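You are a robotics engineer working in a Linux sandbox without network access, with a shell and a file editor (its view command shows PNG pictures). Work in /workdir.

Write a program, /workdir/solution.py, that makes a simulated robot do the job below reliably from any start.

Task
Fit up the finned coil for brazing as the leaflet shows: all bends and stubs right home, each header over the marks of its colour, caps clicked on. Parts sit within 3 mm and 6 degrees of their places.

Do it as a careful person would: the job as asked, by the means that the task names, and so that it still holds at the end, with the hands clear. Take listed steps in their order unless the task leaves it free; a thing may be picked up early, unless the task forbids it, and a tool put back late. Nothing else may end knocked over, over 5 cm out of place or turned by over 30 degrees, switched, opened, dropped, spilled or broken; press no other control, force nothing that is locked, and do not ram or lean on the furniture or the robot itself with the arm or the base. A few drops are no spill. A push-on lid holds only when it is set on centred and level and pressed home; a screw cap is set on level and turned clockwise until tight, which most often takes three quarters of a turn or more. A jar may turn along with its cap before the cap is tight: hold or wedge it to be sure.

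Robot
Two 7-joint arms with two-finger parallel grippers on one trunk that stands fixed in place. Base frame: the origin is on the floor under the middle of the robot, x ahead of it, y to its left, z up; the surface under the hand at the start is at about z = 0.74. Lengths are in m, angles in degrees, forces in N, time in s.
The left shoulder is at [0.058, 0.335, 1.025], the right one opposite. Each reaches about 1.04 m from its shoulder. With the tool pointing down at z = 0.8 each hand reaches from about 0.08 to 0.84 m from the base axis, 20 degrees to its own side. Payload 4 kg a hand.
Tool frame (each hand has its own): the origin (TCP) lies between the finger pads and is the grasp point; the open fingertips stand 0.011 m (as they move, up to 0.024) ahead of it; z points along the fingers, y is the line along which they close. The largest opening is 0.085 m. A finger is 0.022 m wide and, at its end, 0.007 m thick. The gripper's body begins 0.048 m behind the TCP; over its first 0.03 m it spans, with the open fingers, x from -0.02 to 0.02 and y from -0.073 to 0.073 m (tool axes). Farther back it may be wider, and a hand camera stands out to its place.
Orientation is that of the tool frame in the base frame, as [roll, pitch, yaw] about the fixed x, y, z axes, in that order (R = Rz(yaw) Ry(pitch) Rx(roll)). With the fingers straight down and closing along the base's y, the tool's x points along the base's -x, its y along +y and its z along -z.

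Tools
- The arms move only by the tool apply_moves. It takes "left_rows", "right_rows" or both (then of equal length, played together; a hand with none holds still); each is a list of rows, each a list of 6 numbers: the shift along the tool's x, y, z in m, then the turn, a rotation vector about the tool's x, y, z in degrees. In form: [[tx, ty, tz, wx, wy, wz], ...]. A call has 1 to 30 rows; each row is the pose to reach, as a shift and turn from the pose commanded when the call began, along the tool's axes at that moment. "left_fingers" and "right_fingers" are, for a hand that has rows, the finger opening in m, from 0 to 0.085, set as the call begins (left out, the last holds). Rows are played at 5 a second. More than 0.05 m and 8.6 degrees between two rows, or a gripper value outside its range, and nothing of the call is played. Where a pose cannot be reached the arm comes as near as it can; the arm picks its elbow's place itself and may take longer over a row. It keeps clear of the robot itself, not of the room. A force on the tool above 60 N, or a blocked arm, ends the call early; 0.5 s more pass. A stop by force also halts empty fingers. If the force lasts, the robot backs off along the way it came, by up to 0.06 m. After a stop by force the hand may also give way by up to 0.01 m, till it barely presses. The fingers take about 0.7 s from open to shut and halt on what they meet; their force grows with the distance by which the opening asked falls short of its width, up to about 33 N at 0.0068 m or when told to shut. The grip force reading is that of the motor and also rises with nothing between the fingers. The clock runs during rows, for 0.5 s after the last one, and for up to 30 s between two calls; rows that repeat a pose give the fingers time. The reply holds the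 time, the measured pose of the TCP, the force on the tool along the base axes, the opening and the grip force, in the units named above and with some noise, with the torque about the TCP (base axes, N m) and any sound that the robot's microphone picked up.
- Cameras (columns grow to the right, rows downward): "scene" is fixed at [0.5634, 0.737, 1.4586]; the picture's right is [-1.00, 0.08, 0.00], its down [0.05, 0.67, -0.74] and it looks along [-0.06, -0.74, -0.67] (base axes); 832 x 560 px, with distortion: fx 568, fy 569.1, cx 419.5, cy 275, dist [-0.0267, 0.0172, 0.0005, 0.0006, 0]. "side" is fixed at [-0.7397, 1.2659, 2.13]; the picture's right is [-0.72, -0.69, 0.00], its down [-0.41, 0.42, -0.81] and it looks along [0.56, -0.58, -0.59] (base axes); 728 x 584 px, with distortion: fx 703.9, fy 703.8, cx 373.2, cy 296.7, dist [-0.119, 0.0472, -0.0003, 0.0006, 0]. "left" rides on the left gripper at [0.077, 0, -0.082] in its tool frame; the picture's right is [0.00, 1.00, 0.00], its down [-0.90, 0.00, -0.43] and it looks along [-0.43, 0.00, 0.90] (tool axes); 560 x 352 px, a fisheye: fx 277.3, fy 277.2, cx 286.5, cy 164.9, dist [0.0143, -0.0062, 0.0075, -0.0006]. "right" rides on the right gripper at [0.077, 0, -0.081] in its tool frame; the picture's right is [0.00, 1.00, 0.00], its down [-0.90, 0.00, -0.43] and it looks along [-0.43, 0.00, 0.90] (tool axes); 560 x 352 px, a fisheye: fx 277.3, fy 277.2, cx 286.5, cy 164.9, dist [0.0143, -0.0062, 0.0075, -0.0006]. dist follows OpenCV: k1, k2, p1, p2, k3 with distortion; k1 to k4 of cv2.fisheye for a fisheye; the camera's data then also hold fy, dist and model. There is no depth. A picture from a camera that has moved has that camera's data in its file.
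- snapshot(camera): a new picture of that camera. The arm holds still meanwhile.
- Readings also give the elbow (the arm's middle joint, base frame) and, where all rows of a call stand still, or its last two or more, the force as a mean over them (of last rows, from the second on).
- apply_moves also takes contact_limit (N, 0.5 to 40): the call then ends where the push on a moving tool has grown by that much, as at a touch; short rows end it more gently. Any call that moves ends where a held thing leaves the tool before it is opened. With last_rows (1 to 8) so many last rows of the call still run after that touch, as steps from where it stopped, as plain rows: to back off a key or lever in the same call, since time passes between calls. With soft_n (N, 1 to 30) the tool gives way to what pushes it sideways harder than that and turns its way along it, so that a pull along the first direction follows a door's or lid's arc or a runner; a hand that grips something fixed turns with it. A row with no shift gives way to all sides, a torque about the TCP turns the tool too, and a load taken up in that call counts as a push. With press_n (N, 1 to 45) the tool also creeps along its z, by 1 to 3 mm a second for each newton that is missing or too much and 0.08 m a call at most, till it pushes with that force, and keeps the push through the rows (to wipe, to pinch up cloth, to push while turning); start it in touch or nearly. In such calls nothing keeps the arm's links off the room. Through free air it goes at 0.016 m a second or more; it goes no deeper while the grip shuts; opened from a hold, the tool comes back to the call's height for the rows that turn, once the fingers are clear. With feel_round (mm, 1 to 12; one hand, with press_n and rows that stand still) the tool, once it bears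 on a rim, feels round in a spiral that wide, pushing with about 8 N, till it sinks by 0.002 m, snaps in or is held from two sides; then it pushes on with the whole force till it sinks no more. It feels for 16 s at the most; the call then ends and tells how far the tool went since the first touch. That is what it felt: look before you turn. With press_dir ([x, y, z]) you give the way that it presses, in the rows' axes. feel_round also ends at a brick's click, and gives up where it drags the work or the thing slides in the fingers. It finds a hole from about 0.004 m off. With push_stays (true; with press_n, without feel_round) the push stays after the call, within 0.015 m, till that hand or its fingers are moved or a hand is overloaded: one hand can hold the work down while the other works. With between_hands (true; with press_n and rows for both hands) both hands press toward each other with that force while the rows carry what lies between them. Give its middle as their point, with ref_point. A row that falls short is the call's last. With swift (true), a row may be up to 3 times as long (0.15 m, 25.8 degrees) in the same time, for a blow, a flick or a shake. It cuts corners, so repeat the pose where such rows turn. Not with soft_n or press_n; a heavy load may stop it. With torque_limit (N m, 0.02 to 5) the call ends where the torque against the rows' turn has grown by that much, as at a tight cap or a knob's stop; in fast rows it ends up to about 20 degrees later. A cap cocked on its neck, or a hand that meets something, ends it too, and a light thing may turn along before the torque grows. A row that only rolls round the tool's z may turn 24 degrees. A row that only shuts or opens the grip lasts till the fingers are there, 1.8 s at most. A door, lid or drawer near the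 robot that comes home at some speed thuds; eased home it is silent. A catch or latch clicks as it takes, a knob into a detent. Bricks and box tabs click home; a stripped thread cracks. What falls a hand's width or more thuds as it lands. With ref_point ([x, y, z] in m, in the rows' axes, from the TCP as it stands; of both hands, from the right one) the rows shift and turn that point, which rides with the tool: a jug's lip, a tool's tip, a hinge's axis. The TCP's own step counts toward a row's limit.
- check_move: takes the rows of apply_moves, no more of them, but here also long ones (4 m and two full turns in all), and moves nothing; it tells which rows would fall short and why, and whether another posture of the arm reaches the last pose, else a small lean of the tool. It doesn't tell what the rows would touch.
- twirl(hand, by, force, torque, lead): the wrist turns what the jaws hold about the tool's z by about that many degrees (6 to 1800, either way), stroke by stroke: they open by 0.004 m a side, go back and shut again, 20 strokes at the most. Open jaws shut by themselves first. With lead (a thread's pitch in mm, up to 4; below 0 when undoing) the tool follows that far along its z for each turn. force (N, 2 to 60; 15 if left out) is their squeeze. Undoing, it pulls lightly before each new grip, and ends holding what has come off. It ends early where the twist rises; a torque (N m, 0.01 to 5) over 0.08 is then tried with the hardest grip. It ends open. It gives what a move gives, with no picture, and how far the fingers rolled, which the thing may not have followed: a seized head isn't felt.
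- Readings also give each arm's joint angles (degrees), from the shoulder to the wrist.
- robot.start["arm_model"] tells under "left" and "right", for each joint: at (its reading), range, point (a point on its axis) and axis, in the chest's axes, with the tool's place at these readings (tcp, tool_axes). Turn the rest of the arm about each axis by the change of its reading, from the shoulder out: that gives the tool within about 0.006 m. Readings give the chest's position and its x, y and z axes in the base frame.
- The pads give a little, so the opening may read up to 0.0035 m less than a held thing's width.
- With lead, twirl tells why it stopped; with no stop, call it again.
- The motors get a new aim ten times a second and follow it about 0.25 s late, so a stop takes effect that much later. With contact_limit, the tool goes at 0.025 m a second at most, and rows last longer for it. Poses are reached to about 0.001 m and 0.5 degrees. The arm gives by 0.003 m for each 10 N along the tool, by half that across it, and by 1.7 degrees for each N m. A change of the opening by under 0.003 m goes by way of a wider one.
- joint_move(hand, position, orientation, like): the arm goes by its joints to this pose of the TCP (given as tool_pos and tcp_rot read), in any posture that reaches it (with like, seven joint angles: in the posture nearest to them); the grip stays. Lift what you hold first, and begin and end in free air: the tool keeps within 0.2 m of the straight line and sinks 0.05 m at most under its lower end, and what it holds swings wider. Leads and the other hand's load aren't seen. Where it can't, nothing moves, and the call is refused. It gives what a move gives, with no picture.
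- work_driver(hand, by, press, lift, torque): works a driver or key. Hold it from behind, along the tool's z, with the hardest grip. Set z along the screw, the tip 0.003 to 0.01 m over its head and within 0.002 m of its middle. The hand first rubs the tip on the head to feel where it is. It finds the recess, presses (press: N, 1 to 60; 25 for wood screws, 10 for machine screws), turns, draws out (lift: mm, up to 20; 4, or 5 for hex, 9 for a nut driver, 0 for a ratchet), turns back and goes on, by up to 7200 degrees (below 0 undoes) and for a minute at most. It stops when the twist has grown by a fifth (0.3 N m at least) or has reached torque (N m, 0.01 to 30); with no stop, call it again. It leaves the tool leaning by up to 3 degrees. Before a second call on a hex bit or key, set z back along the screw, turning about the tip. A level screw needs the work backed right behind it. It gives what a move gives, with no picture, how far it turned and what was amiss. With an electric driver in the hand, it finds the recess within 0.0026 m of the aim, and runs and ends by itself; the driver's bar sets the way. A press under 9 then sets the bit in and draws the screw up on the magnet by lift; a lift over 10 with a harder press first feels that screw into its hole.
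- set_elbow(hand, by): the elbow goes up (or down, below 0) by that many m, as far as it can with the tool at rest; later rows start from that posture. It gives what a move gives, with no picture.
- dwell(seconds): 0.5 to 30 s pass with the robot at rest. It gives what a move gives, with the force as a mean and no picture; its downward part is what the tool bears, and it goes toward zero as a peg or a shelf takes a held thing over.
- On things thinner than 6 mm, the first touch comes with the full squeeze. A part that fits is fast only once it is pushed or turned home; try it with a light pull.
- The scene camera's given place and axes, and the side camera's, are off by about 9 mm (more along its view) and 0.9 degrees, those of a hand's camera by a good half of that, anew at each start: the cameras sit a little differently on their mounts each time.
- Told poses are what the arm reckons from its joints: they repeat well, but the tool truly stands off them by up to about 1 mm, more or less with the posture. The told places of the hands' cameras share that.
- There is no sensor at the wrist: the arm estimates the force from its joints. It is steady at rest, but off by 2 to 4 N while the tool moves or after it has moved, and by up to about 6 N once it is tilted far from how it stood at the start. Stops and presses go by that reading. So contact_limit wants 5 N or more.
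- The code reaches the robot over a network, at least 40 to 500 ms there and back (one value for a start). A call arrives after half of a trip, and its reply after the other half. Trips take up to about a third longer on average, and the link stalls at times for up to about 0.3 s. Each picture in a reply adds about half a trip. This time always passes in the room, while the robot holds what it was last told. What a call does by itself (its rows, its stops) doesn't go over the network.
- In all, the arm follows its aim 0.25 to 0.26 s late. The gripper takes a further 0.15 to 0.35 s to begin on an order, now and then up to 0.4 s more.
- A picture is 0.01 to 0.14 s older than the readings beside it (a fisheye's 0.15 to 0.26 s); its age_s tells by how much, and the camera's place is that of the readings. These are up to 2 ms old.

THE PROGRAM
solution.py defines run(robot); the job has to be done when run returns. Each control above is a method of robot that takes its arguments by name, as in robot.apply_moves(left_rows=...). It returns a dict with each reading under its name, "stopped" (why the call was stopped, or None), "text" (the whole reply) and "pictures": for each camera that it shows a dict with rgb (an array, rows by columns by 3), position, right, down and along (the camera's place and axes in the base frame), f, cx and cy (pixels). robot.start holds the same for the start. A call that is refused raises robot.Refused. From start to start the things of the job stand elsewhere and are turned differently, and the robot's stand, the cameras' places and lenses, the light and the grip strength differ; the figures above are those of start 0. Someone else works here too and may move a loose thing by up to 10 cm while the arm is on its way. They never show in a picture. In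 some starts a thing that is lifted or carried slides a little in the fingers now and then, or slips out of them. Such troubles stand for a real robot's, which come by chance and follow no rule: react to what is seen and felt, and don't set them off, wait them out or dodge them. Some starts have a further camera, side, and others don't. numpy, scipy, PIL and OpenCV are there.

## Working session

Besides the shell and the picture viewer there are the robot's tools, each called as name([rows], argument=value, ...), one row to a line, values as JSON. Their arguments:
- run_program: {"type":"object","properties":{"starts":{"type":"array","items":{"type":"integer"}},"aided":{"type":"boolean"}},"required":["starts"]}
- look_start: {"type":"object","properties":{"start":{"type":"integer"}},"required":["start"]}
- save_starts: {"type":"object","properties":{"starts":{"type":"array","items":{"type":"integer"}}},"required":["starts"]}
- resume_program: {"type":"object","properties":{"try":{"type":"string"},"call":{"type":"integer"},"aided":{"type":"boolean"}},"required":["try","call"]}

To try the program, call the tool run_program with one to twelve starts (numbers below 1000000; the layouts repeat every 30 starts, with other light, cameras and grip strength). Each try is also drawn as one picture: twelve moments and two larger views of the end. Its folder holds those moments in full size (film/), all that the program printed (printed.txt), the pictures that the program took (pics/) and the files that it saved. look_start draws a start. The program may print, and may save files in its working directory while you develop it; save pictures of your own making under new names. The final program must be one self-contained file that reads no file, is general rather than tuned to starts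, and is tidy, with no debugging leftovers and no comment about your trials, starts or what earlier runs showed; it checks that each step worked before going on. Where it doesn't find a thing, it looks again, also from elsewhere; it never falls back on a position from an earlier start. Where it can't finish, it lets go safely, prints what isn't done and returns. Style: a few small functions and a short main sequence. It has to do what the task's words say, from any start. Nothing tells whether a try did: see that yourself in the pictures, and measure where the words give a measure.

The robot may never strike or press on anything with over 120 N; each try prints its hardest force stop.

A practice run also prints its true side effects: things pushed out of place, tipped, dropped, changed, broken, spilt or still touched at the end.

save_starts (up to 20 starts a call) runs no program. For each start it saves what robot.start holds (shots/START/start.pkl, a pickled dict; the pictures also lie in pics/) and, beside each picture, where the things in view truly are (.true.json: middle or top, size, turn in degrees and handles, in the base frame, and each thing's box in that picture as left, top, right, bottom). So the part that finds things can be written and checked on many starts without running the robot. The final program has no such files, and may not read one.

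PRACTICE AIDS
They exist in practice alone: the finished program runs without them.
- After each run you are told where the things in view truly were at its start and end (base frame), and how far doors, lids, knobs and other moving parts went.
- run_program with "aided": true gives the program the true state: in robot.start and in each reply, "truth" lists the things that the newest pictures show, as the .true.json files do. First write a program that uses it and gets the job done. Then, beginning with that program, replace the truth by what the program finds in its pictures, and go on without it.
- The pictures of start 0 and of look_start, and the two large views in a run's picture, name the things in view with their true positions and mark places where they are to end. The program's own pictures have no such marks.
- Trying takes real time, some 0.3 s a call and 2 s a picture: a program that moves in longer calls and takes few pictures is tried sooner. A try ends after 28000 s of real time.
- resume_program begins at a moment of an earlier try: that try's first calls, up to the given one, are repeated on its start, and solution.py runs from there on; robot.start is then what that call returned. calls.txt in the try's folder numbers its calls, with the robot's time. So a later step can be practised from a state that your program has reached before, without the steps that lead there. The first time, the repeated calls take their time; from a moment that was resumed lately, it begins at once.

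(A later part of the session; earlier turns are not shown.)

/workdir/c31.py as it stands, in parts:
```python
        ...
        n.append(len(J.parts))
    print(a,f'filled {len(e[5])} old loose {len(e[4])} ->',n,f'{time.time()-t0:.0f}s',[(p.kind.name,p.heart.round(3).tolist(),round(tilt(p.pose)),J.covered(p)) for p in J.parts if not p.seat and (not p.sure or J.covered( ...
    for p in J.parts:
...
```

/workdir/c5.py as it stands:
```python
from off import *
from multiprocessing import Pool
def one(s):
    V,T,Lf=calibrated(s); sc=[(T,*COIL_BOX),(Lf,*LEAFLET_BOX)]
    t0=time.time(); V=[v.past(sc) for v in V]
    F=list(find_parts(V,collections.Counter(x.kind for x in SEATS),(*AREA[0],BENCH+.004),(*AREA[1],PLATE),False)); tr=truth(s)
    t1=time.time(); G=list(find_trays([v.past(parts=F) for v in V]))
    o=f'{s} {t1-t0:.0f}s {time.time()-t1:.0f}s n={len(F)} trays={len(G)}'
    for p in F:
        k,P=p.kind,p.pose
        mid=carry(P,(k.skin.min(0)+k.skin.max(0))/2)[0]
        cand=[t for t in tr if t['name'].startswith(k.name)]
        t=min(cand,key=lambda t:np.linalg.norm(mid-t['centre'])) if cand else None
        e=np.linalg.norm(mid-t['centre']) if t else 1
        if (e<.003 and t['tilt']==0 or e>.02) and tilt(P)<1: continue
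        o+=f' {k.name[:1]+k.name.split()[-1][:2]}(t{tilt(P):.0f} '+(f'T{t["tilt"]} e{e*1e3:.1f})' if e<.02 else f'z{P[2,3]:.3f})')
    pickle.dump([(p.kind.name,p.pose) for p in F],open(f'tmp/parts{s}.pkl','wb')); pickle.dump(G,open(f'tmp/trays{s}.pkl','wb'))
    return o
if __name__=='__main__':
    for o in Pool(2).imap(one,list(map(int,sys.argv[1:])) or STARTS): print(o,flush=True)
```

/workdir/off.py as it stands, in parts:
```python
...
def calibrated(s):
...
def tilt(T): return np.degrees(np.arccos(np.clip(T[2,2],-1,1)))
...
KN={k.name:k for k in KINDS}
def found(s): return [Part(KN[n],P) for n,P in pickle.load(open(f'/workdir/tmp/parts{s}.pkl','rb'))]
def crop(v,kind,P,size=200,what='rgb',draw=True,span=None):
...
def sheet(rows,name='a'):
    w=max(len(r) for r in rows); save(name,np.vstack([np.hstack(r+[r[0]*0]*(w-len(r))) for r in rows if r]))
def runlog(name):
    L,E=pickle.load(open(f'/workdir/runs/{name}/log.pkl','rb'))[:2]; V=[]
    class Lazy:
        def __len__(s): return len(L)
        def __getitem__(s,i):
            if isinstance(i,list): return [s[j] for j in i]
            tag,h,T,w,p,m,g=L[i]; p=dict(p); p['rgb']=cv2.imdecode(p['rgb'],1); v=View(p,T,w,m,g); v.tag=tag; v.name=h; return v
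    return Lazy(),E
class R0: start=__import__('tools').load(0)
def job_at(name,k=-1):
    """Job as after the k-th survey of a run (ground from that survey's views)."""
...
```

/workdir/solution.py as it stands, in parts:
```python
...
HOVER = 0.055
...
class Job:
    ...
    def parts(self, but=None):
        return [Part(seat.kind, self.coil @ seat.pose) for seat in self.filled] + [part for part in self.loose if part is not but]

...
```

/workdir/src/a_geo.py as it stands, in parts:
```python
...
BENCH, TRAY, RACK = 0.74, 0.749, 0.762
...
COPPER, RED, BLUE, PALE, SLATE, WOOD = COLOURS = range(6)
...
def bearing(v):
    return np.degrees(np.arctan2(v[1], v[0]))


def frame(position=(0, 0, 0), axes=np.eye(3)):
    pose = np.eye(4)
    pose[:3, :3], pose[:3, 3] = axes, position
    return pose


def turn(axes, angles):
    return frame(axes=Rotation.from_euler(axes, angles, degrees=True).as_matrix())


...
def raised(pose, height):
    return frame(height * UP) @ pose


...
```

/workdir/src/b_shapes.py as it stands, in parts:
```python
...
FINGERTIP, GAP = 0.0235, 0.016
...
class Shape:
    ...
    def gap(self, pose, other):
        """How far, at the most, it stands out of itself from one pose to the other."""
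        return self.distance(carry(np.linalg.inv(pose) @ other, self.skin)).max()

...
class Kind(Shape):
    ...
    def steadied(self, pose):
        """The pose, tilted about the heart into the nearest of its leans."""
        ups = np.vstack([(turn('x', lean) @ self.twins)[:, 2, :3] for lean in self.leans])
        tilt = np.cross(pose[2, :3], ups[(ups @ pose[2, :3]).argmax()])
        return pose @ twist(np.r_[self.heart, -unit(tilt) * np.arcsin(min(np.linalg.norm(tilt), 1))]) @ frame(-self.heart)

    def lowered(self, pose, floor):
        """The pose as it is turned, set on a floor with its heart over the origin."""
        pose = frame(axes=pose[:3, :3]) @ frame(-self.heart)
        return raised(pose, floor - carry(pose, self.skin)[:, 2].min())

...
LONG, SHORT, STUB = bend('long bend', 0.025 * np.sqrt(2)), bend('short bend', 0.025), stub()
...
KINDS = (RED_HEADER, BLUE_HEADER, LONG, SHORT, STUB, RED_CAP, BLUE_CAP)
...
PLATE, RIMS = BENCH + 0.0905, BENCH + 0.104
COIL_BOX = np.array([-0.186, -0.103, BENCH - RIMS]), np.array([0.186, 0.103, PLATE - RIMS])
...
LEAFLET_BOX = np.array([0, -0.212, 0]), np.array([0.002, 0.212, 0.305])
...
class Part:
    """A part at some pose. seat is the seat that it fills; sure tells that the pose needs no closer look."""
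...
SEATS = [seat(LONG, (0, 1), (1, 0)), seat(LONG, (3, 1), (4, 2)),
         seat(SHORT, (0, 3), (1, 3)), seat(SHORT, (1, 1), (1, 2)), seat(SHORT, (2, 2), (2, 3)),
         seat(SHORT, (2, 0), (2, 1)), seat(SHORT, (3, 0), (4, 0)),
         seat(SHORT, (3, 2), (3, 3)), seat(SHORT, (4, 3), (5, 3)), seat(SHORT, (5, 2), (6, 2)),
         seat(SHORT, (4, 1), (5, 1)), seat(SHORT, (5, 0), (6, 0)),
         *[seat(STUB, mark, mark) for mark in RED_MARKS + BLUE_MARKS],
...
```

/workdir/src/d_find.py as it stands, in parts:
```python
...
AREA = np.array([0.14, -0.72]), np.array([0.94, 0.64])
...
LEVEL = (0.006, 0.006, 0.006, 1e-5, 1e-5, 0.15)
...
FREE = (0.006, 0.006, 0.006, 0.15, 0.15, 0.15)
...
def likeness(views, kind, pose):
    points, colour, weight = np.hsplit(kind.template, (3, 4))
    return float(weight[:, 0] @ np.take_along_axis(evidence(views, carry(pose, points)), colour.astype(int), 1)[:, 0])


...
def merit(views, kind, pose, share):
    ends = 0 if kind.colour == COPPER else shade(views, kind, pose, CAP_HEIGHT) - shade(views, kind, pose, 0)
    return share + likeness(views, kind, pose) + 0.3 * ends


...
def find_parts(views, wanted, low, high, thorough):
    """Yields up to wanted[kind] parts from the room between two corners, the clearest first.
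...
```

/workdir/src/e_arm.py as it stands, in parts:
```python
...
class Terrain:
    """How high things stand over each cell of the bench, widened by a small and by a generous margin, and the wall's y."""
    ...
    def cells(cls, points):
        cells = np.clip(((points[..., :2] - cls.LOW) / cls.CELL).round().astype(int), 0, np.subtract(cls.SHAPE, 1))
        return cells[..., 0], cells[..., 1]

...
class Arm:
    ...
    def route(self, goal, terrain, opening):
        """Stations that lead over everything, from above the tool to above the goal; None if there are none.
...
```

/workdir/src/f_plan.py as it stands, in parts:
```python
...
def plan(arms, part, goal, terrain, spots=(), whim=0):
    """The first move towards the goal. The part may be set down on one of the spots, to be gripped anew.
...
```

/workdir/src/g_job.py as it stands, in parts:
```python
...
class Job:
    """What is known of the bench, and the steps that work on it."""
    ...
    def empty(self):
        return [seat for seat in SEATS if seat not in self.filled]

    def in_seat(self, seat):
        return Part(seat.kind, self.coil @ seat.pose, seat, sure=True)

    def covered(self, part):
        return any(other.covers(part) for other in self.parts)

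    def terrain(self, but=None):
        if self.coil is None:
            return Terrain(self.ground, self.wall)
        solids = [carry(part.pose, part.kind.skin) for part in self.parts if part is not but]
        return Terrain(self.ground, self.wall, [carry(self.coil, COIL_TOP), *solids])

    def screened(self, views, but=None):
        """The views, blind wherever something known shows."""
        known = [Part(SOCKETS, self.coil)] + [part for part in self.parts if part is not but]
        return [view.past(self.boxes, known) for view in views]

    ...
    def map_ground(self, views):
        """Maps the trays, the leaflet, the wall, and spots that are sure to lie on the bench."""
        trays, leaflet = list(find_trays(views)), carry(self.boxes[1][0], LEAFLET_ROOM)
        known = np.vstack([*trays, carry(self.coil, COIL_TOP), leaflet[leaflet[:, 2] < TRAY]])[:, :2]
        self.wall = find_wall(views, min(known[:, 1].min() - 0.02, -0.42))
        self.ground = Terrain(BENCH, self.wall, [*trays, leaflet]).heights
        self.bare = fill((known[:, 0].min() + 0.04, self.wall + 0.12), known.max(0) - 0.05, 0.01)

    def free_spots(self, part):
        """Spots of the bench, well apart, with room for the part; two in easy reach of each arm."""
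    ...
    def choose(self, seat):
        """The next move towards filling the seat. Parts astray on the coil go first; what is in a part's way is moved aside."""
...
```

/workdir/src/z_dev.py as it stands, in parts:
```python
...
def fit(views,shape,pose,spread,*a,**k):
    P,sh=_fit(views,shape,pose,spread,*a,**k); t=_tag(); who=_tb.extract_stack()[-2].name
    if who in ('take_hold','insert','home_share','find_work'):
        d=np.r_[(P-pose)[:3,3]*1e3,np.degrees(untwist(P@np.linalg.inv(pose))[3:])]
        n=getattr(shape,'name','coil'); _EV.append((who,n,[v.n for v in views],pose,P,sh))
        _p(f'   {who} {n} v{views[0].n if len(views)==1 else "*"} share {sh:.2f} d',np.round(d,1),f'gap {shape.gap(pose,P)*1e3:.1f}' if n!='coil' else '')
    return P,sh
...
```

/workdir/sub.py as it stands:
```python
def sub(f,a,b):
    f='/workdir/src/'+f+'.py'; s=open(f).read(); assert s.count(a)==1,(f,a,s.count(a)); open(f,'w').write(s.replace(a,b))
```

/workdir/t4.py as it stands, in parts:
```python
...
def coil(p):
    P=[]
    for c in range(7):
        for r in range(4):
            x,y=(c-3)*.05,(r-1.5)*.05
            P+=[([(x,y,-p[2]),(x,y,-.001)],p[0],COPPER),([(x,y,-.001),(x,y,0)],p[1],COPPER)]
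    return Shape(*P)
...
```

View /workdir/tmp/a.png

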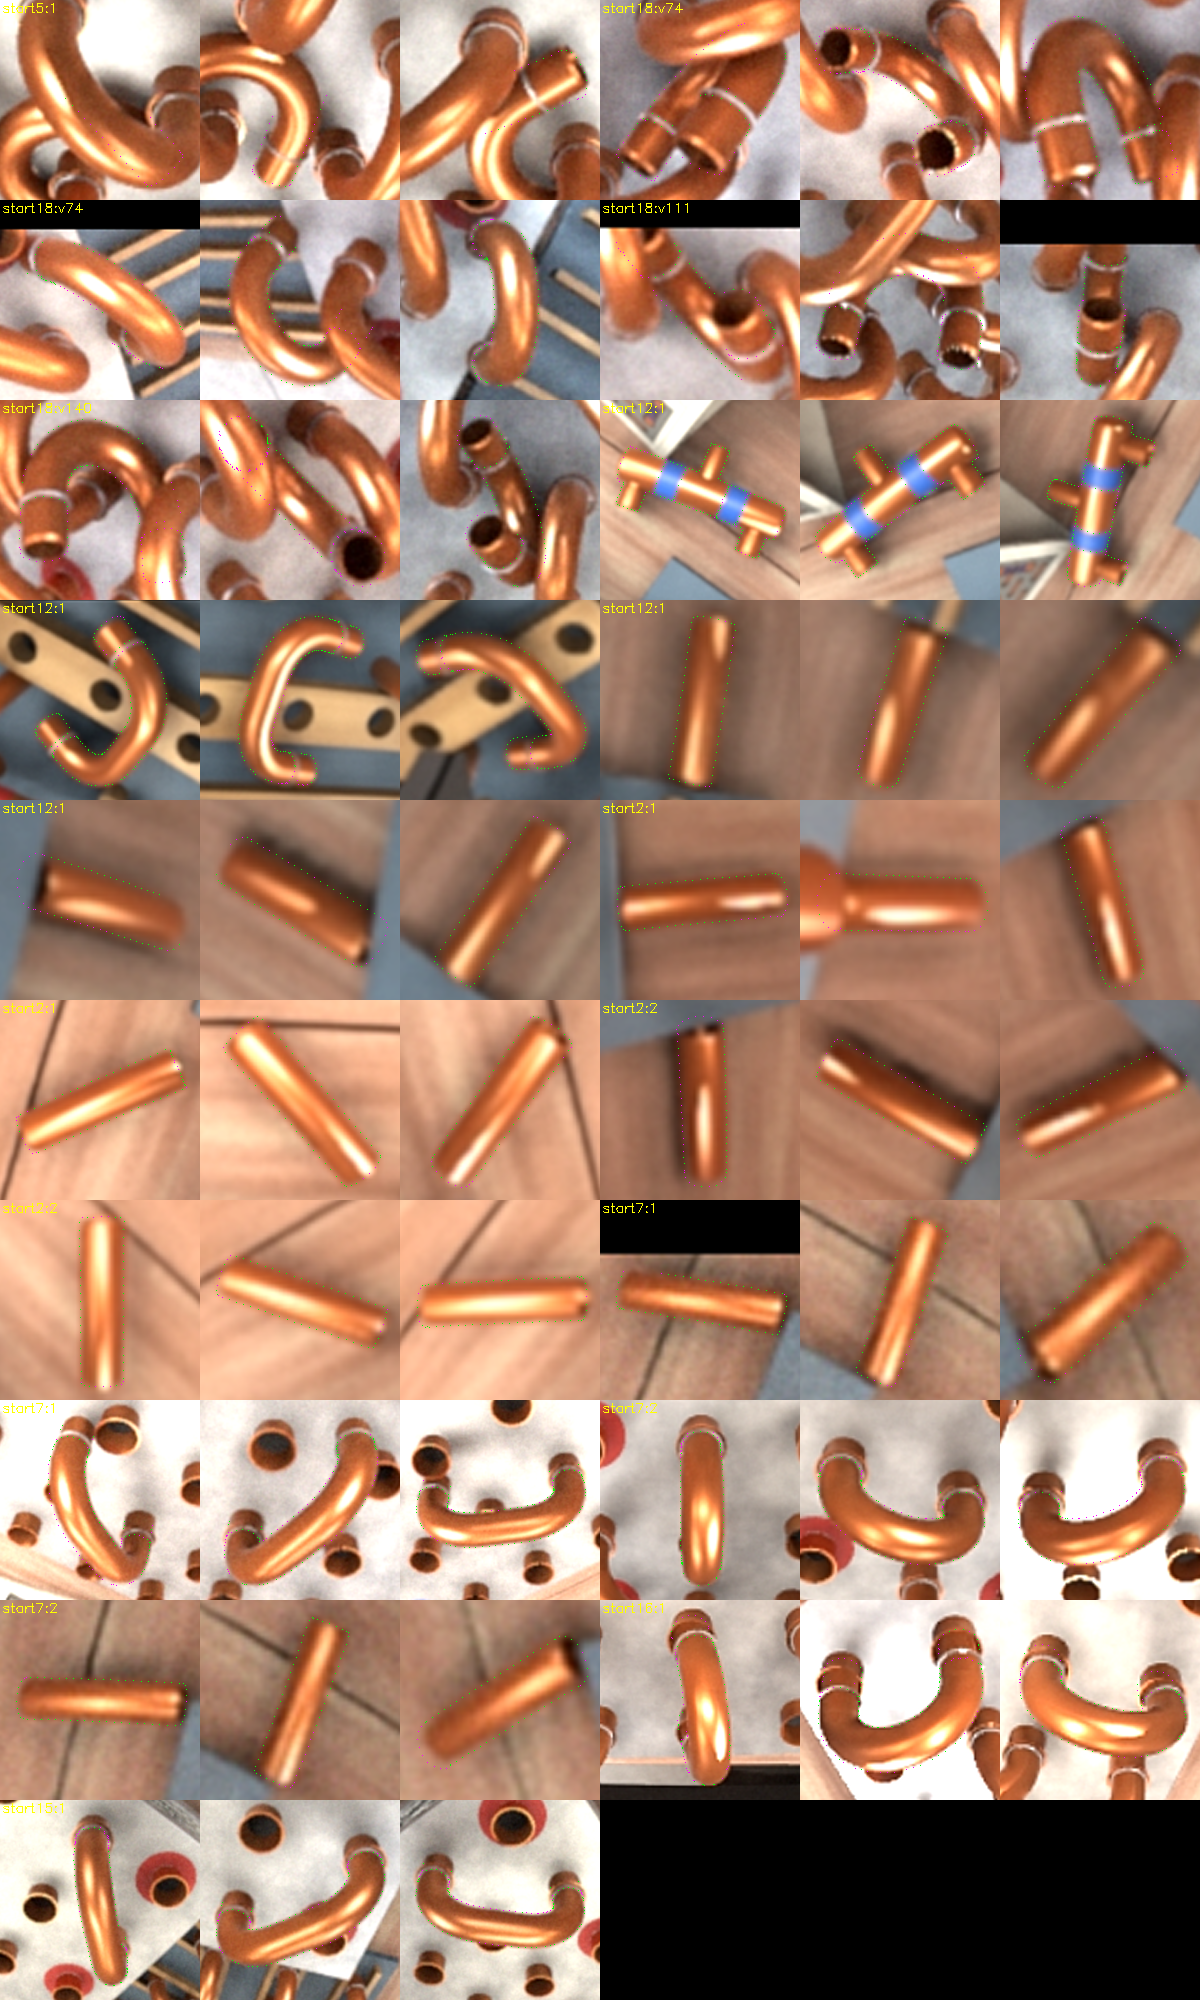

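```bash
cd /workdir; python - <<'E'
from sub import sub
sub('d_find',"""    for kind in filter(wanted.get, KINDS):
""","""    for least, kind in itertools.product((0.5,) if thorough else (0.67, 0.57), KINDS):
        if not wanted[kind]:
            continue
""")
sub('d_find',"if share < (0.5 if thorough else 0.56) or","if share < least or")
E
timeout 570 python c31.py 018_start5:1 018_start5:2 018_start5:5 018_start5:0 018_start18:0 018_start16:0 018_start15:0 2>&1 | cut -c1-420;  OMP_NUM_THREADS=1 OPENBLAS_NUM_THREADS=1 timeout 550 python c5.py 2>&1 | cut -c1-250
```

```text
018_start5:1 filled 11 old loose 9 -> [11, 20, 20] 14s [('blue header', [0.647, -0.271, 0.776], 5, False), ('short bend', [0.483, -0.021, 0.838], 90, True), ('red cap', [0.324, -0.396, 0.749], 0, False)]
018_start5:2 filled 11 old loose 9 -> [11, 20, 20] 14s [('blue header', [0.646, -0.271, 0.777], 5, False), ('red cap', [0.324, -0.396, 0.749], 0, False), ('short bend', [0.483, -0.021, 0.838], 90, True)]
018_start5:5 filled 11 old loose 9 -> [11, 20, 20] 13s [('blue header', [0.646, -0.271, 0.776], 6, False), ('red cap', [0.324, -0.396, 0.749], 0, False), ('short bend', [0.483, -0.021, 0.838], 90, True)]
018_start5:0 filled 0 old loose 20 -> [0, 20, 20] 12s [('blue header', [0.647, -0.272, 0.777], 6, False), ('red cap', [0.324, -0.396, 0.749], 0, False)]
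018_start18:0 filled 0 old loose 20 -> [0, 19, 20] 23s [('blue header', [0.638, -0.352, 0.777], 7, False), ('red cap', [0.32, -0.457, 0.747], 0, False), ('long bend', [0.432, -0.34, 0.795], 0, False)]
018_start16:0 filled 0 old loose 20 -> [0, 20, 20] 13s []
018_start15:0 filled 0 old loose 20 -> [0, 20, 20] 14s [('red cap', [0.333, -0.267, 0.751], 0, False)]
0 14s 1s n=20 trays=2 bhe(t6 z0.745) sbe(t3 T0 e1.3) sbe(t5 T0 e1.6)
1 12s 1s n=20 trays=2 sbe(t11 T11 e0.4) sst(t90 T90 e1.8) sst(t90 T90 e1.7) rca(t19 z0.746)
2 14s 1s n=20 trays=2 sst(t95 z0.750)
3 17s 1s n=20 trays=2 sst(t29 T31 e2.1)
4 12s 1s n=20 trays=2 bca(t180 z0.777)
5 11s 1s n=20 trays=2 bhe(t5 z0.746) bca(t180 z0.777)
6 12s 1s n=20 trays=2 bhe(t6 z0.746) sbe(t11 T12 e1.4) rca(t18 z0.744) bca(t4 z0.760)
7 12s 1s n=20 trays=2 sst(t0 T0 e3.3) sst(t90 T90 e1.1)
8 11s 1s n=20 trays=2 bhe(t6 z0.746) lbe(t7 T7 e1.3)
9 15s 1s n=20 trays=2 bca(t175 z0.777)
10 13s 1s n=20 trays=2 lbe(t8 T7 e1.4)
11 11s 1s n=20 trays=2 bhe(t7 z0.746)
12 14s 1s n=20 trays=2 bhe(t99 z0.759) sst(t96 T90 e2.4) sst(t90 z0.746)
29 13s 1s n=20 trays=2 sst(t0 T0 e4.1) sst(t96 z0.753) rca(t50 z0.766) bca(t8 z0.762)
```

```bash
cd /workdir; cat > c32.py <<'E'
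from off import *
from multiprocessing import Pool
def one(name):
    V,E=runlog(name); out=[]; J=Job(R0); n=0; seen=set()
    for e in E:
        if e[0]=='survey': J.coil,J.boxes=e[2],e[3]; J.parts=[J.in_seat(SEATS[i]) for i in e[5]]+[Part(KN[n],P) for n,P in e[4]]
        if e[0]=='inspect' and e[2] and (FILTER in e[1]):
            k=KN[e[1]]; part=Part(k,e[3]); key=(e[1],*(part.heart*100).round())
            if key in seen or len(seen)>9: continue
            seen.add(key); t0=time.time()
            keep=J.parts; J.parts=[p for p in keep if p.seat or (p.kind is k and np.linalg.norm(p.heart-part.heart)>.02) or KINDS.index(p.kind)>KINDS.index(k)>1 or ('header' in p.kind.name and k.colour==COPPER and p.kind is not k)]
            views=J.screened(V[e[2]]); J.parts=keep
            F=list(find_parts(views,collections.Counter([k]),np.maximum(part.heart-.09,(-1,-1,BENCH)),part.heart+(.09,.09,.06),True))
            P=F[0].pose if F else e[4]; g=k.gap(P,e[4]); dt=abs(tilt(P)-tilt(e[4]))
            odd=not F or g>.002 or (dt>10 and k is not STUB)
            txt=f'{name[4:]} v{e[2][0]} {k.name} t{tilt(e[4]):.0f}->'+(f'{tilt(P):.0f} gap {g*1e3:.1f}' if F else 'NONE')+f' {time.time()-t0:.0f}s'
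            ims=None
            if odd:
                ims=[crop(v,k,P,size=150,span=(3.2 if 'cap' in k.name else None)) for v in views][:4]; ims+=[ims[0]*0]*(4-len(ims)); cv2.putText(ims[0],f'{name[9:]} v{e[2][0]} t{tilt(e[4]):.0f}>{tilt(P):.0f}',(2,12),0,.4,(255,255,0),1)
            out.append((txt,ims))
    return out
FILTER=sys.argv[1]
if __name__=='__main__':
    names=sys.argv[2:] or sorted(os.path.basename(os.path.dirname(f)) for f in glob.glob('runs/01[5-9]_*/log.pkl')); rows=[]
    for out in Pool(2).imap(one,names):
        print(' | '.join(t for t,_ in out),flush=True); rows+=[i for _,i in out if i]
    rows=[sum(rows[i:i+2],[]) for i in range(0,len(rows),2)]
    if rows: sheet(rows)
E
OMP_NUM_THREADS=1 OPENBLAS_NUM_THREADS=1 timeout 570 python c32.py cap
```

```text
start0 v108 red cap t0->0 gap 0.4 1s | start0 v114 blue cap t0->0 gap 0.1 1s
start10 v114 red cap t0->0 gap 0.2 1s | start10 v121 blue cap t0->0 gap 0.1 1s
start3 v122 red cap t0->0 gap 0.1 0s | start3 v127 blue cap t0->0 gap 0.1 1s
start8 v188 red cap t0->0 gap 0.2 0s | start8 v193 blue cap t0->0 gap 0.2 0s
start1 v87 red cap t31->36 gap 1.1 1s | start1 v94 blue cap t0->0 gap 0.1 1s
start14 v65 red cap t86->95 gap 1.7 1s | start14 v71 red cap t84->95 gap 1.9 1s | start14 v78 blue cap t0->0 gap 0.1 1s
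start17 v60 red cap t0->0 gap 0.1 1s | start17 v66 red cap t0->0 gap 0.0 1s

start21 v76 red cap t0->0 gap 0.1 1s | start21 v83 blue cap t0->0 gap 0.0 1s
start29 v100 red cap t0->0 gap 0.2 1s | start29 v107 blue cap t0->0 gap 0.1 1s

start9 v60 red cap t90->95 gap 2.7 1s | start9 v100 red cap t90->88 gap 1.6 1s | start9 v107 blue cap t0->0 gap 0.2 1s

start15 v401 red cap t90->95 gap 1.3 1s | start15 v441 red cap t0->95 gap 4.0 1s | start15 v476 red cap t0->95 gap 4.1 1s | start15 v512 red cap t90->95 gap 1.9 1s | start15 v518 red cap t90->95 gap 4.4 1s
start16 v94 red cap t0->0 gap 0.2 1s | start16 v129 red cap t90->95 gap 1.6 1s | start16 v235 red cap t180->164 gap 3.9 1s | start16 v270 red cap t85->95 gap 1.9 1s | start16 v277 blue cap t0->0 gap 0.1 1s | start16 v312 blue cap t0->0 gap 0.1 1s

start2 v235 red cap t0->0 gap 0.2 1s | start2 v242 blue cap t0->0 gap 0.1 1s

start6 v170 red cap t29->35 gap 1.4 1s | start6 v177 blue cap t0->0 gap 0.1 1s
start7 v283 red cap t0->0 gap 0.1 1s | start7 v290 blue cap t0->0 gap 0.2 1s
```

View /workdir/tmp/a.png

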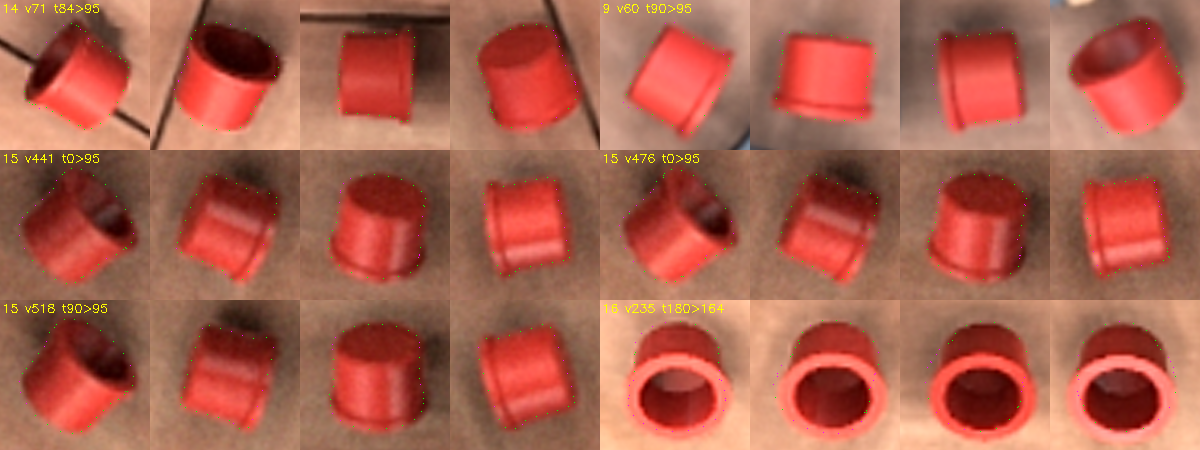

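```bash
cd /workdir; cat > c33.py <<'E'
from off import *
import off
def fr(views, kind, starts, enough):
    fits=[fit(views,kind,s,FREE) for s in starts]; fits.sort(key=lambda f:-merit(views,kind,*f)); print(len(starts),'starts',len(views),'views')
    for P,sh in fits[:4]:
        S,s2=fit(views,kind,kind.steadied(P),LEVEL,(5,3,3)); P3,s3=fit(views,kind,P,FREE,(3,3,2,2))
        print(f'  t{tilt(P):.0f} b{bearing(P[:,2]):.0f} share {sh:.2f} like {likeness(views,kind,P):.2f} merit {merit(views,kind,P,sh):.2f} | again t{tilt(P3):.0f} b{bearing(P3[:,2]):.0f} {s3:.2f} {merit(views,kind,P3,s3):.2f} | steady t{tilt(S):.0f} b{bearing(S[:,2]):.0f} share {s2:.2f} merit {merit(views,kind,S,s2):.2f} gap {kind.gap(S,P)*1e3:.1f}')
    return fits[0]
off.fit_resting=fr
for a in sys.argv[1:]:
    name,i=a.split(':'); V,E=runlog(name); J=Job(R0)
    for e in E:
        if e[0]=='survey': J.coil,J.boxes=e[2],e[3]
        if e[0]=='inspect' and e[2][0]==int(i): break
    k=KN[e[1]]; part=Part(k,e[3]); print(a)
    list(find_parts(J.screened(V[e[2]]),collections.Counter([k]),np.maximum(part.heart-.09,(-1,-1,BENCH)),part.heart+(.09,.09,.06),True))
E
ls -d runs/01[5-7]*start{1,9,14}; python c33.py 018_start16:235 016_start9:60 016_start9:100 016_start1:87 018_start6:170 018_start15:441
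```

```text
runs/017_start1
runs/017_start14
runs/017_start9
018_start16:235
21 starts 5 views
  t164 b-139 share 0.64 like 0.71 merit 1.46 | again t167 b-138 0.63 1.46 | steady t180 b-162 share 0.53 merit 1.34 gap 3.9
  t158 b-48 share 0.60 like 0.72 merit 1.40 | again t163 b-43 0.63 1.44 | steady t180 b-46 share 0.58 merit 1.37 gap 4.6
  t161 b28 share 0.59 like 0.70 merit 1.39 | again t166 b30 0.66 1.47 | steady t180 b43 share 0.57 merit 1.36 gap 4.5
  t3 b147 share 0.75 like 0.70 merit 1.33 | again t8 b142 0.53 1.12 | steady t0 b158 share 0.76 merit 1.33 gap 0.7Traceback (most recent call last):
  File "/workdir/c33.py", line 11, in <module>
    name,i=a.split(':'); V,E=runlog(name); J=Job(R0)
                             ~~~~~~^^^^^^
  File "/workdir/off.py", line 57, in runlog
    L,E=pickle.load(open(f'/workdir/runs/{name}/log.pkl','rb'))[:2]; V=[]
                    ~~~~^^^^^^^^^^^^^^^^^^^^^^^^^^^^^^^^^^^^^^
FileNotFoundError: [Errno 2] No such file or directory: '/workdir/runs/016_start9/log.pkl'
```

```bash
cd /workdir; python c33.py 017_start9:60 017_start9:100 017_start1:87 018_start6:170 018_start15:441 017_start14:71
```

```text
017_start9:60
24 starts 5 views
  t93 b98 share 0.62 like 0.77 merit 1.47 | again t93 b99 0.66 1.49 | steady t95 b100 share 0.65 merit 1.50 gap 0.4
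  t85 b-82 share 0.72 like 0.78 merit 1.42 | again t87 b-81 0.68 1.37 | steady t95 b-83 share 0.61 merit 1.32 gap 2.2
  t88 b-82 share 0.72 like 0.78 merit 1.41 | again t87 b-81 0.70 1.39 | steady t95 b-83 share 0.63 merit 1.35 gap 1.4
  t73 b102 share 0.55 like 0.75 merit 1.32 | again t77 b99 0.60 1.40 | steady t95 b100 share 0.67 merit 1.51 gap 3.7
017_start9:100
19 starts 5 views
  t88 b90 share 0.79 like 0.78 merit 1.78 | again t87 b89 0.77 1.76 | steady t95 b90 share 0.74 merit 1.68 gap 1.5
  t83 b89 share 0.76 like 0.78 merit 1.73 | again t86 b88 0.77 1.75 | steady t95 b90 share 0.75 merit 1.69 gap 2.1
  t91 b69 share 0.42 like 0.78 merit 1.35 | again t88 b84 0.73 1.70 | steady t95 b85 share 0.69 merit 1.64 gap 3.1
  t96 b176 share 0.49 like 0.79 merit 1.34 | again t95 b176 0.49 1.34 | steady t95 b175 share 0.48 merit 1.32 gap 0.4
017_start1:87
23 starts 5 views
  t36 b-94 share 0.89 like 0.73 merit 1.71 | again t35 b-96 0.89 1.71 | steady t0 b-50 share 0.39 merit 1.17 gap 5.0
  t37 b-100 share 0.89 like 0.73 merit 1.70 | again t35 b-97 0.94 1.75 | steady t0 b-35 share 0.37 merit 1.15 gap 5.6
  t54 b128 share 0.60 like 0.73 merit 1.42 | again t52 b126 0.57 1.39 | steady t95 b123 share 0.40 merit 1.15 gap 5.8
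  t57 b22 share 0.58 like 0.74 merit 1.38 | again t57 b23 0.61 1.42 | steady t95 b22 share 0.43 merit 1.19 gap 5.0
018_start6:170
24 starts 5 views
  t35 b-82 share 0.87 like 0.74 merit 1.70 | again t33 b-84 0.87 1.70 | steady t0 b-46 share 0.37 merit 1.15 gap 5.1
  t28 b-82 share 0.85 like 0.72 merit 1.64 | again t31 b-85 0.85 1.66 | steady t0 b-48 share 0.34 merit 1.13 gap 4.8
  t39 b-98 share 0.64 like 0.74 merit 1.47 | again t33 b-87 0.88 1.70 | steady t0 b-48 share 0.39 merit 1.18 gap 5.1
  t152 b73 share 0.66 like 0.74 merit 1.32 | again t151 b76 0.68 1.35 | steady t180 b88 share 0.50 merit 1.14 gap 6.6
018_start15:441
21 starts 5 views
  t91 b-8 share 0.79 like 0.77 merit 1.55 | again t91 b-7 0.80 1.56 | steady t95 b-7 share 0.78 merit 1.56 gap 0.8
  t109 b-5 share 0.66 like 0.78 merit 1.46 | again t108 b-8 0.59 1.39 | steady t95 b-7 share 0.78 merit 1.56 gap 3.1
  t95 b80 share 0.50 like 0.78 merit 1.37 | again t96 b80 0.50 1.40 | steady t95 b79 share 0.50 merit 1.36 gap 0.4
  t11 b21 share 0.59 like 0.71 merit 1.37 | again t14 b21 0.59 1.37 | steady t0 b59 share 0.46 merit 1.23 gap 2.8
017_start14:71
21 starts 5 views
  t90 b87 share 0.84 like 0.78 merit 1.85 | again t89 b88 0.85 1.87 | steady t95 b88 share 0.76 merit 1.76 gap 1.2
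  t92 b90 share 0.78 like 0.78 merit 1.81 | again t90 b89 0.85 1.87 | steady t95 b89 share 0.78 merit 1.78 gap 0.7
  t84 b87 share 0.77 like 0.78 merit 1.77 | again t88 b87 0.83 1.85 | steady t95 b88 share 0.78 merit 1.78 gap 1.9
  t9 b-12 share 0.51 like 0.73 merit 1.32 | again t10 b4 0.55 1.36 | steady t0 b24 share 0.46 merit 1.28 gap 1.9
```

```bash
cd /workdir; python - <<'E'
from sub import sub
sub('d_find',"return share + likeness(views, kind, pose) + 0.3 * ends","return share + likeness(views, kind, pose) + 0.6 * ends")
sub('d_find','''    steady = fit(views, kind, kind.steadied(pose), LEVEL, (3, 3))[0]
    return steady if kind.gap(steady, pose) < min(0.003, 0.1 * kind.size) else pose, share
''','''    steady, rival = fit(views, kind, kind.steadied(pose), LEVEL, (3, 3))
    return steady if rival > share or kind.gap(steady, pose) < min(0.003, 0.1 * kind.size) else pose, max(share, rival)
''')
sub('b_shapes',"SPINS, (0, 94.6, 180))","SPINS, (0, 90, 180))")
E
OMP_NUM_THREADS=1 OPENBLAS_NUM_THREADS=1 timeout 570 python c32.py ""
```

```text
start0 v103 blue header t5->5 gap 0.7 1s | start0 v108 red cap t0->0 gap 0.4 0s | start0 v114 blue cap t0->0 gap 0.1 1s
start10 v27 long bend t7->7 gap 0.0 1s | start10 v114 red cap t0->0 gap 0.2 1s | start10 v121 blue cap t0->0 gap 0.1 1s
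start3 v95 stub t31->31 gap 0.1 0s | start3 v103 stub t90->90 gap 0.1 0s | start3 v108 stub t90->90 gap 0.0 0s | start3 v122 red cap t0->0 gap 0.1 0s | start3 v127 blue cap t0->0 gap 0.1 1s
start8 v27 long bend t7->7 gap 0.1 0s | start8 v133 stub t90->90 gap 0.0 0s | start8 v140 stub t90->90 gap 0.1 0s | start8 v180 blue header t5->5 gap 0.1 1s | start8 v188 red cap t0->0 gap 0.2 0s | start8 v193 blue cap t0->0 gap 0.2 0s
start1 v46 short bend t10->10 gap 0.0 1s | start1 v57 stub t90->90 gap 0.1 0s | start1 v63 stub t90->90 gap 0.0 0s | start1 v70 stub t90->90 gap 0.1 0s | start1 v87 red cap t31->36 gap 1.1 1s | start1 v94 blue cap t0->0 gap 0.1 1s
start14 v54 stub t90->90 gap 0.1 0s | start14 v65 red cap t86->90 gap 1.6 1s | start14 v71 red cap t84->90 gap 1.5 1s | start14 v78 blue cap t0->0 gap 0.1 1s
start17 v60 red cap t0->0 gap 0.1 1s | start17 v66 red cap t0->0 gap 0.0 1s
start2 v76 short bend t78->78 gap 0.2 1s
start21 v46 short bend t90->90 gap 0.1 1s | start21 v52 short bend t90->90 gap 0.0 1s | start21 v69 blue header t5->5 gap 0.1 1s | start21 v76 red cap t0->0 gap 0.1 1s | start21 v83 blue cap t0->0 gap 0.0 1s
start29 v54 stub t81->81 gap 0.1 0s | start29 v100 red cap t0->0 gap 0.2 1s | start29 v107 blue cap t0->0 gap 0.1 1s | start29 v196 stub t0->NONE 0s
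start7 v54 stub t90->90 gap 0.1 0s
start9 v60 red cap t90->90 gap 2.3 1s | start9 v100 red cap t90->90 gap 1.4 1s | start9 v107 blue cap t0->0 gap 0.2 1s
start12 v55 long bend t73->73 gap 0.2 1s | start12 v61 long bend t90->90 gap 0.0 1s | start12 v96 long bend t90->90 gap 0.1 0s | start12 v101 long bend t90->90 gap 0.0 1s | start12 v113 long bend t90->90 gap 0.0 1s | start12 v119 long bend t90->90 gap 0.0 1s | start12 v155 long bend t90->90 gap 0.0 0s | start12 v196 long bend t90->90 gap 0.1 1s | start12 v231 long bend t90->90 gap 0.1 1s | start12 v266 long bend t90->90 gap 0.0 1s
start15 v83 long bend t8->6 gap 0.9 1s | start15 v197 short bend t90->90 gap 0.1 1s | start15 v203 short bend t36->36 gap 0.1 0s | start15 v209 short bend t0->0 gap 0.1 1s | start15 v273 short bend t90->90 gap 0.1 1s | start15 v279 short bend t90->90 gap 87.4 1s | start15 v285 short bend t90->90 gap 0.1 1s | start15 v291 short bend t90->90 gap 0.0 1s | start15 v297 short bend t90->90 gap 0.1 1s | start15 v333 short bend t90->90 gap 0.0 1s
start16 v63 short bend t10->10 gap 2.1 1s | start16 v94 red cap t0->0 gap 0.2 1s | start16 v129 red cap t90->90 gap 0.1 1s | start16 v235 red cap t180->164 gap 3.9 1s | start16 v270 red cap t85->90 gap 1.0 1s | start16 v277 blue cap t0->0 gap 0.1 1s | start16 v312 blue cap t0->0 gap 0.1 1s
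start18 v104 short bend t0->0 gap 0.1 1s
start2 v140 stub t90->90 gap 0.1 0s | start2 v146 stub t90->90 gap 0.1 0s | start2 v181 stub t90->90 gap 0.1 0s | start2 v188 stub t90->90 gap 0.0 0s | start2 v194 stub t90->90 gap 0.1 0s | start2 v235 red cap t0->0 gap 0.2 1s | start2 v242 blue cap t0->0 gap 0.1 1s
start5 v75 short bend t90->90 gap 0.0 1s
start6 v55 long bend t23->22 gap 0.9 0s | start6 v110 short bend t12->12 gap 0.1 1s | start6 v126 red header t0->0 gap 0.1 1s | start6 v163 blue header t6->6 gap 0.8 1s | start6 v170 red cap t29->35 gap 1.4 1s | start6 v177 blue cap t0->0 gap 0.1 1s
start7 v171 stub t77->77 gap 0.2 0s | start7 v178 stub t90->90 gap 0.3 0s | start7 v184 stub t90->90 gap 0.0 0s | start7 v283 red cap t0->0 gap 0.1 1s | start7 v290 blue cap t0->0 gap 0.2 1s
```

View /workdir/tmp/a.png

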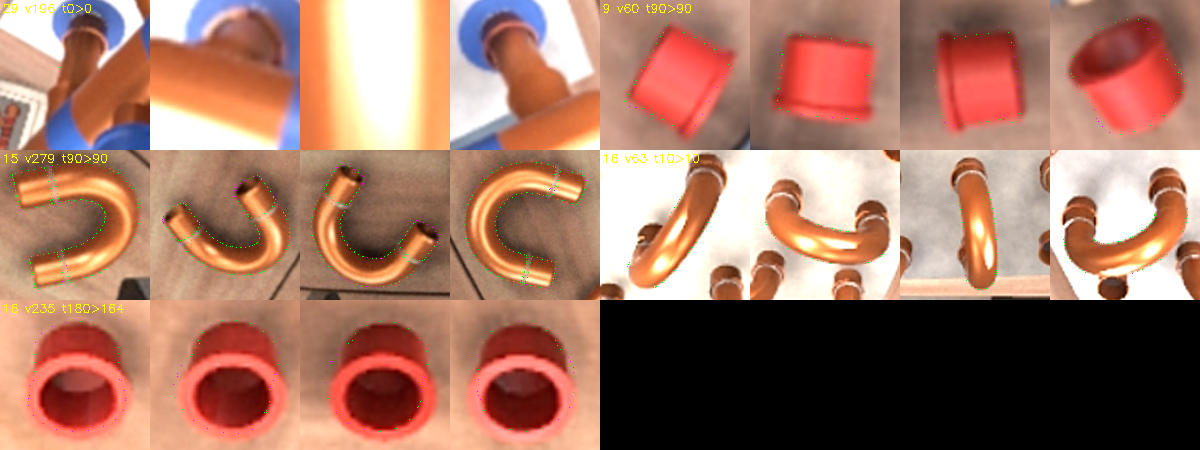

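```bash
cd /workdir; cat > c12.py <<'E'
from off import *
def simulate(J,tag):
    J.inspect=lambda p:None; o=f'{tag} wall {J.wall:.2f}:'; t0=time.time(); n=0
    while J.empty and n<40:
        seat=J.empty[0]; n+=1
        try: m=J.choose(seat)
        except Trouble as e:
            o+=f' FAIL({e})'; break
        a=m.arm; ter=J.terrain(); a.pose=a.rest; a.opening=m.width; a.load=None; k=m.part.kind
        r1=a.route(raised(m.start@m.grasp,HOVER),ter,m.width+GAP); a.pose=raised(m.start@m.grasp,.016); J.parts.remove(m.part); a.load=Part(k,np.linalg.inv(m.grasp))
        r2=a.route(raised(m.goal@m.grasp,HOVER),J.terrain(),0); a.load=None; a.pose=raised(m.goal@m.grasp@BACK_OFF,.03)
        r3=a.route(a.rest,J.terrain(),.085); a.pose=a.rest
        l=[180-tilt(q@m.grasp) for q in (m.start,m.goal)]; bad=''.join(f' NOROUTE{i+1}' for i,r in enumerate((r1,r2,r3)) if r is None)
        if m.cost>14 or bad or not m.direct: o+=f' {SEATS.index(seat)}{a.name[0]}{"F%d"%SEATS.index(m.part.seat) if m.part.seat else ""}:{m.cost:.0f}({l[0]:.0f}/{l[1]:.0f}){"" if m.direct else "R"}{bad}'
        if m.direct: J.parts.append(J.in_seat(seat)); continue
        P=m.goal; lean=min(k.leans[:2] if 'bend' in k.name else k.leans,key=lambda l:abs(l-tilt(P))); R=[k.lowered(turn('xz',(lean,y)),BENCH)@t for y in range(0,360,3) for t in k.twins]
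        J.parts.append(Part(k,frame((*Part(k,P).spot,0))@max(R,key=lambda Q:np.trace(Q[:3,:3].T@P[:3,:3]))))
    print(o,f'{time.time()-t0:.0f}s',flush=True)
def one(s):
    if '_' in s:
        n,k=(s+':0').split(':')[:2]; J,V,E=job_at(n,int(k)); e=[e for e in E if e[0]=='survey'][int(k)]
        wanted=collections.Counter(x.kind for x in SEATS)-collections.Counter(p.kind for p in J.parts)
        if wanted.total(): J.parts+=find_parts(J.screened(V[e[1]]),wanted,(*AREA[0],BENCH),(*AREA[1],RIMS+.1),True)
    else:
        s=int(s); V,T,Lf=calibrated(s); J=Job(R0); J.coil=T; J.boxes=[(T,*COIL_BOX),(Lf,*LEAFLET_BOX)]; J.parts=found(s)
        J.map_ground(J.screened(V))
    simulate(J,s)
if __name__=='__main__':
    from multiprocessing import Pool
    Pool(2).map(one,sys.argv[1:],1)
E
export OMP_NUM_THREADS=1 OPENBLAS_NUM_THREADS=1; timeout 570 python c12.py 018_start5:1 018_start18:2 018_start18:3 018_start12:1 018_start16:1 0 1 12 29 9 2>&1 | cut -c1-600
```

```text
018_start5:1 wall -0.65: 11rF1:10(0/0)R 1r:47(0/0)R 1r:37(48/48)R 11r:43(0/0)R 11r:29(42/48)R 8s
018_start18:2 wall -0.70: 10r:12(0/0)R 10r:11(0/0)R 11r:30(42/48)R 16r:24(30/30)R 8s
018_start12:1 wall -0.60: 1r:38(25/48)R 14r:32(45/45) 15r:13(20/20)R 15r:20(45/45) 17r:67(31/30)R 17r:41(5/90) 18r:34(15/15) 12s
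018_start16:1 wall -0.60: 18r:15(15/15) 5s
0 wall -0.65: 18r:15(15/15) 7s
018_start18:3 wall -0.70: 11r:11(0/0)R 11r:9(0/0)R 11r:9(0/0)R 11r:9(0/0)R 11r:9(0/0)R 11r:9(0/0)R 11r:9(0/0)R 11r:9(0/0)R 11r:9(0/0)R 11r:9(0/0)R 11r:9(0/0)R 11r:9(0/0)R 11r:9(0/0)R 11r:9(0/0)R 11r:9(0/0)R 11r:9(0/0)R 11r:9(0/0)R 11r:9(0/0)R 11r:9(0/0)R 11r:9(0/0)R 11r:9(0/0)R 11r:9(0/0)R 11r:9(0/0)R 11r:9(0/0)R 11r:9(0/0)R 11r:9(0/0)R 11r:9(0/0)R 11r:9(0/0)R 11r:9(0/0)R 11r:9(0/0)R 11r:9(0/0)R 11r:9(0/0)R 11r:9(0/0)R 11r:9(0/0)R 11r:9(0/0)R 11r:9(0/0)R 11r:9(0/0)R 11r:9(0/0)R 11r:9(0/0)R 11r:9(0/0)R 31s
1 wall -0.55: 14r:33(0/0)R 14r:19(45/45) 15r:34(0/0)R 15r:20(45/45) 18r:18(15/30) 12s
12 wall -0.60: 14r:21(39/45) 15r:13(20/20)R 15r:20(45/45) 17r:67(31/30)R 17r:41(5/90) 18r:35(15/15) 12s
29 wall -0.50: 15r:23(39/45) 18r:16(6/45) 7s
9 wall -0.55: 11l:17(45/45) 18r:19(30/30) 19r:62(41/45)R 19l:33(0/0)R 19l:19(45/45) 11s
```

```bash
cd /workdir; cat > c34.py <<'E'
from off import *
import c12,off
_pf=Job.plan_for; N=[0]
def pf(self,part,seat):
    m=_pf(self,part,seat); N[0]+=1
    if N[0]<=LIM:
        ter=self.terrain(but=part); sp=self.free_spots(part)
        print(SEATS.index(seat),part.kind.name,part.heart,f't{tilt(part.pose):.0f} cov {self.covered(part)} cost {m.cost:.0f} direct-plan {plan(self.arms,part,self.coil@seat.pose,ter).cost:.0f} relay-plan {plan(self.arms,part,self.coil@seat.pose,ter,sp).cost:.0f}','->',None if m.goal is None else (Part(part.kind,m.goal).heart,round(tilt(m.goal))),np.round(sp,2).tolist())
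    else: raise SystemExit
    return m
Job.plan_for=pf; LIM=int(sys.argv[2]); c12.one(sys.argv[1])
E
python c34.py 018_start18:3 4; python c34.py 018_start5:1 6
```

```text
11 short bend [0.478 0.027 0.847] t135 cov False cost 11 direct-plan inf relay-plan inf -> (array([ 0.561, -0.578,  0.758]), 135) [[0.56, -0.58], [0.74, 0.3], [0.4, -0.53], [0.67, 0.08]]
11 short bend [ 0.558 -0.585  0.749] t90 cov False cost 9 direct-plan inf relay-plan 73 -> (array([ 0.561, -0.578,  0.749]), 90) [[0.56, -0.58], [0.74, 0.3], [0.4, -0.53], [0.67, 0.08]]
11 short bend [ 0.558 -0.585  0.749] t90 cov False cost 9 direct-plan inf relay-plan 73 -> (array([ 0.561, -0.578,  0.749]), 90) [[0.56, -0.58], [0.74, 0.3], [0.4, -0.53], [0.67, 0.08]]
11 short bend [ 0.558 -0.585  0.749] t90 cov False cost 9 direct-plan inf relay-plan 73 -> (array([ 0.561, -0.578,  0.749]), 90) [[0.56, -0.58], [0.74, 0.3], [0.4, -0.53], [0.67, 0.08]]
11 long bend [ 0.509 -0.019  0.876] t0 cov False cost 10 direct-plan 14 relay-plan 14 -> (array([ 0.368, -0.53 ,  0.786]), 0) [[0.37, -0.53], [0.72, 0.36], [0.49, -0.53], [0.7, 0.25]]
1 short bend [ 0.483 -0.021  0.838] t90 cov False cost 47 direct-plan inf relay-plan inf -> (array([ 0.505, -0.53 ,  0.749]), 90) [[0.5, -0.53], [0.37, 0.16], [0.63, -0.53], [0.72, 0.36]]
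1 long bend [ 0.368 -0.53   0.786] t0 cov False cost 37 direct-plan inf relay-plan 37 -> (array([ 0.632, -0.53 ,  0.786]), 0) [[0.37, -0.53], [0.72, 0.36], [0.63, -0.53], [0.7, 0.25]]
1 long bend [ 0.632 -0.53   0.786] t0 cov False cost 14 direct-plan 14 relay-plan 14 -> (array([ 0.509, -0.019,  0.876]), 0) [[0.37, -0.53], [0.72, 0.36], [0.63, -0.53], [0.7, 0.25]]
11 short bend [ 0.505 -0.53   0.749] t90 cov False cost 43 direct-plan 59 relay-plan 43 -> (array([ 0.495, -0.53 ,  0.749]), 90) [[0.37, -0.53], [0.37, 0.16], [0.49, -0.53], [0.72, 0.36]]
11 short bend [ 0.495 -0.53   0.749] t90 cov False cost 29 direct-plan 62 relay-plan 29 -> (array([ 0.495, -0.53 ,  0.785]), 0) [[0.37, -0.53], [0.37, 0.16], [0.49, -0.53], [0.72, 0.36]]
```

```bash
cd /workdir; cat > c35.py <<'E'
from off import *
ims=[]
for s in sys.argv[1:]:
    if '_' in s: n,k=(s+':0').split(':')[:2]; J,V,E=job_at(n,int(k))
    else:
        s=int(s); V,T,Lf=calibrated(s); J=Job(R0); J.coil=T; J.boxes=[(T,*COIL_BOX),(Lf,*LEAFLET_BOX)]; J.parts=found(s); J.map_ground(J.screened(V))
    g=cv2.cvtColor(np.clip((J.terrain().heights-.72)*2500,0,255).astype(np.uint8),cv2.COLOR_GRAY2RGB)
    g[Terrain.cells(J.bare)]=(0,120,0); g[:,int((J.wall+.9)/.002)]=(255,0,0)
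    for sp in J.free_spots(Part(SHORT,np.eye(4))): c=Terrain.cells(sp); cv2.circle(g,(int(c[1]),int(c[0])),20,(255,255,0),2)
    g=np.ascontiguousarray(g[50:520,80:830][::-1,::-1]); cv2.putText(g,str(s),(5,20),0,.7,(0,255,255),2); ims.append(cv2.resize(g,None,fx=.6,fy=.6,interpolation=cv2.INTER_AREA))
sheet([ims[i:i+3] for i in range(0,len(ims),3)])
E
python c35.py 018_start18:3 018_start5:1 018_start12:0 018_start15:0 018_start16:0 0 1 29 9
```

```text
(no output)
```

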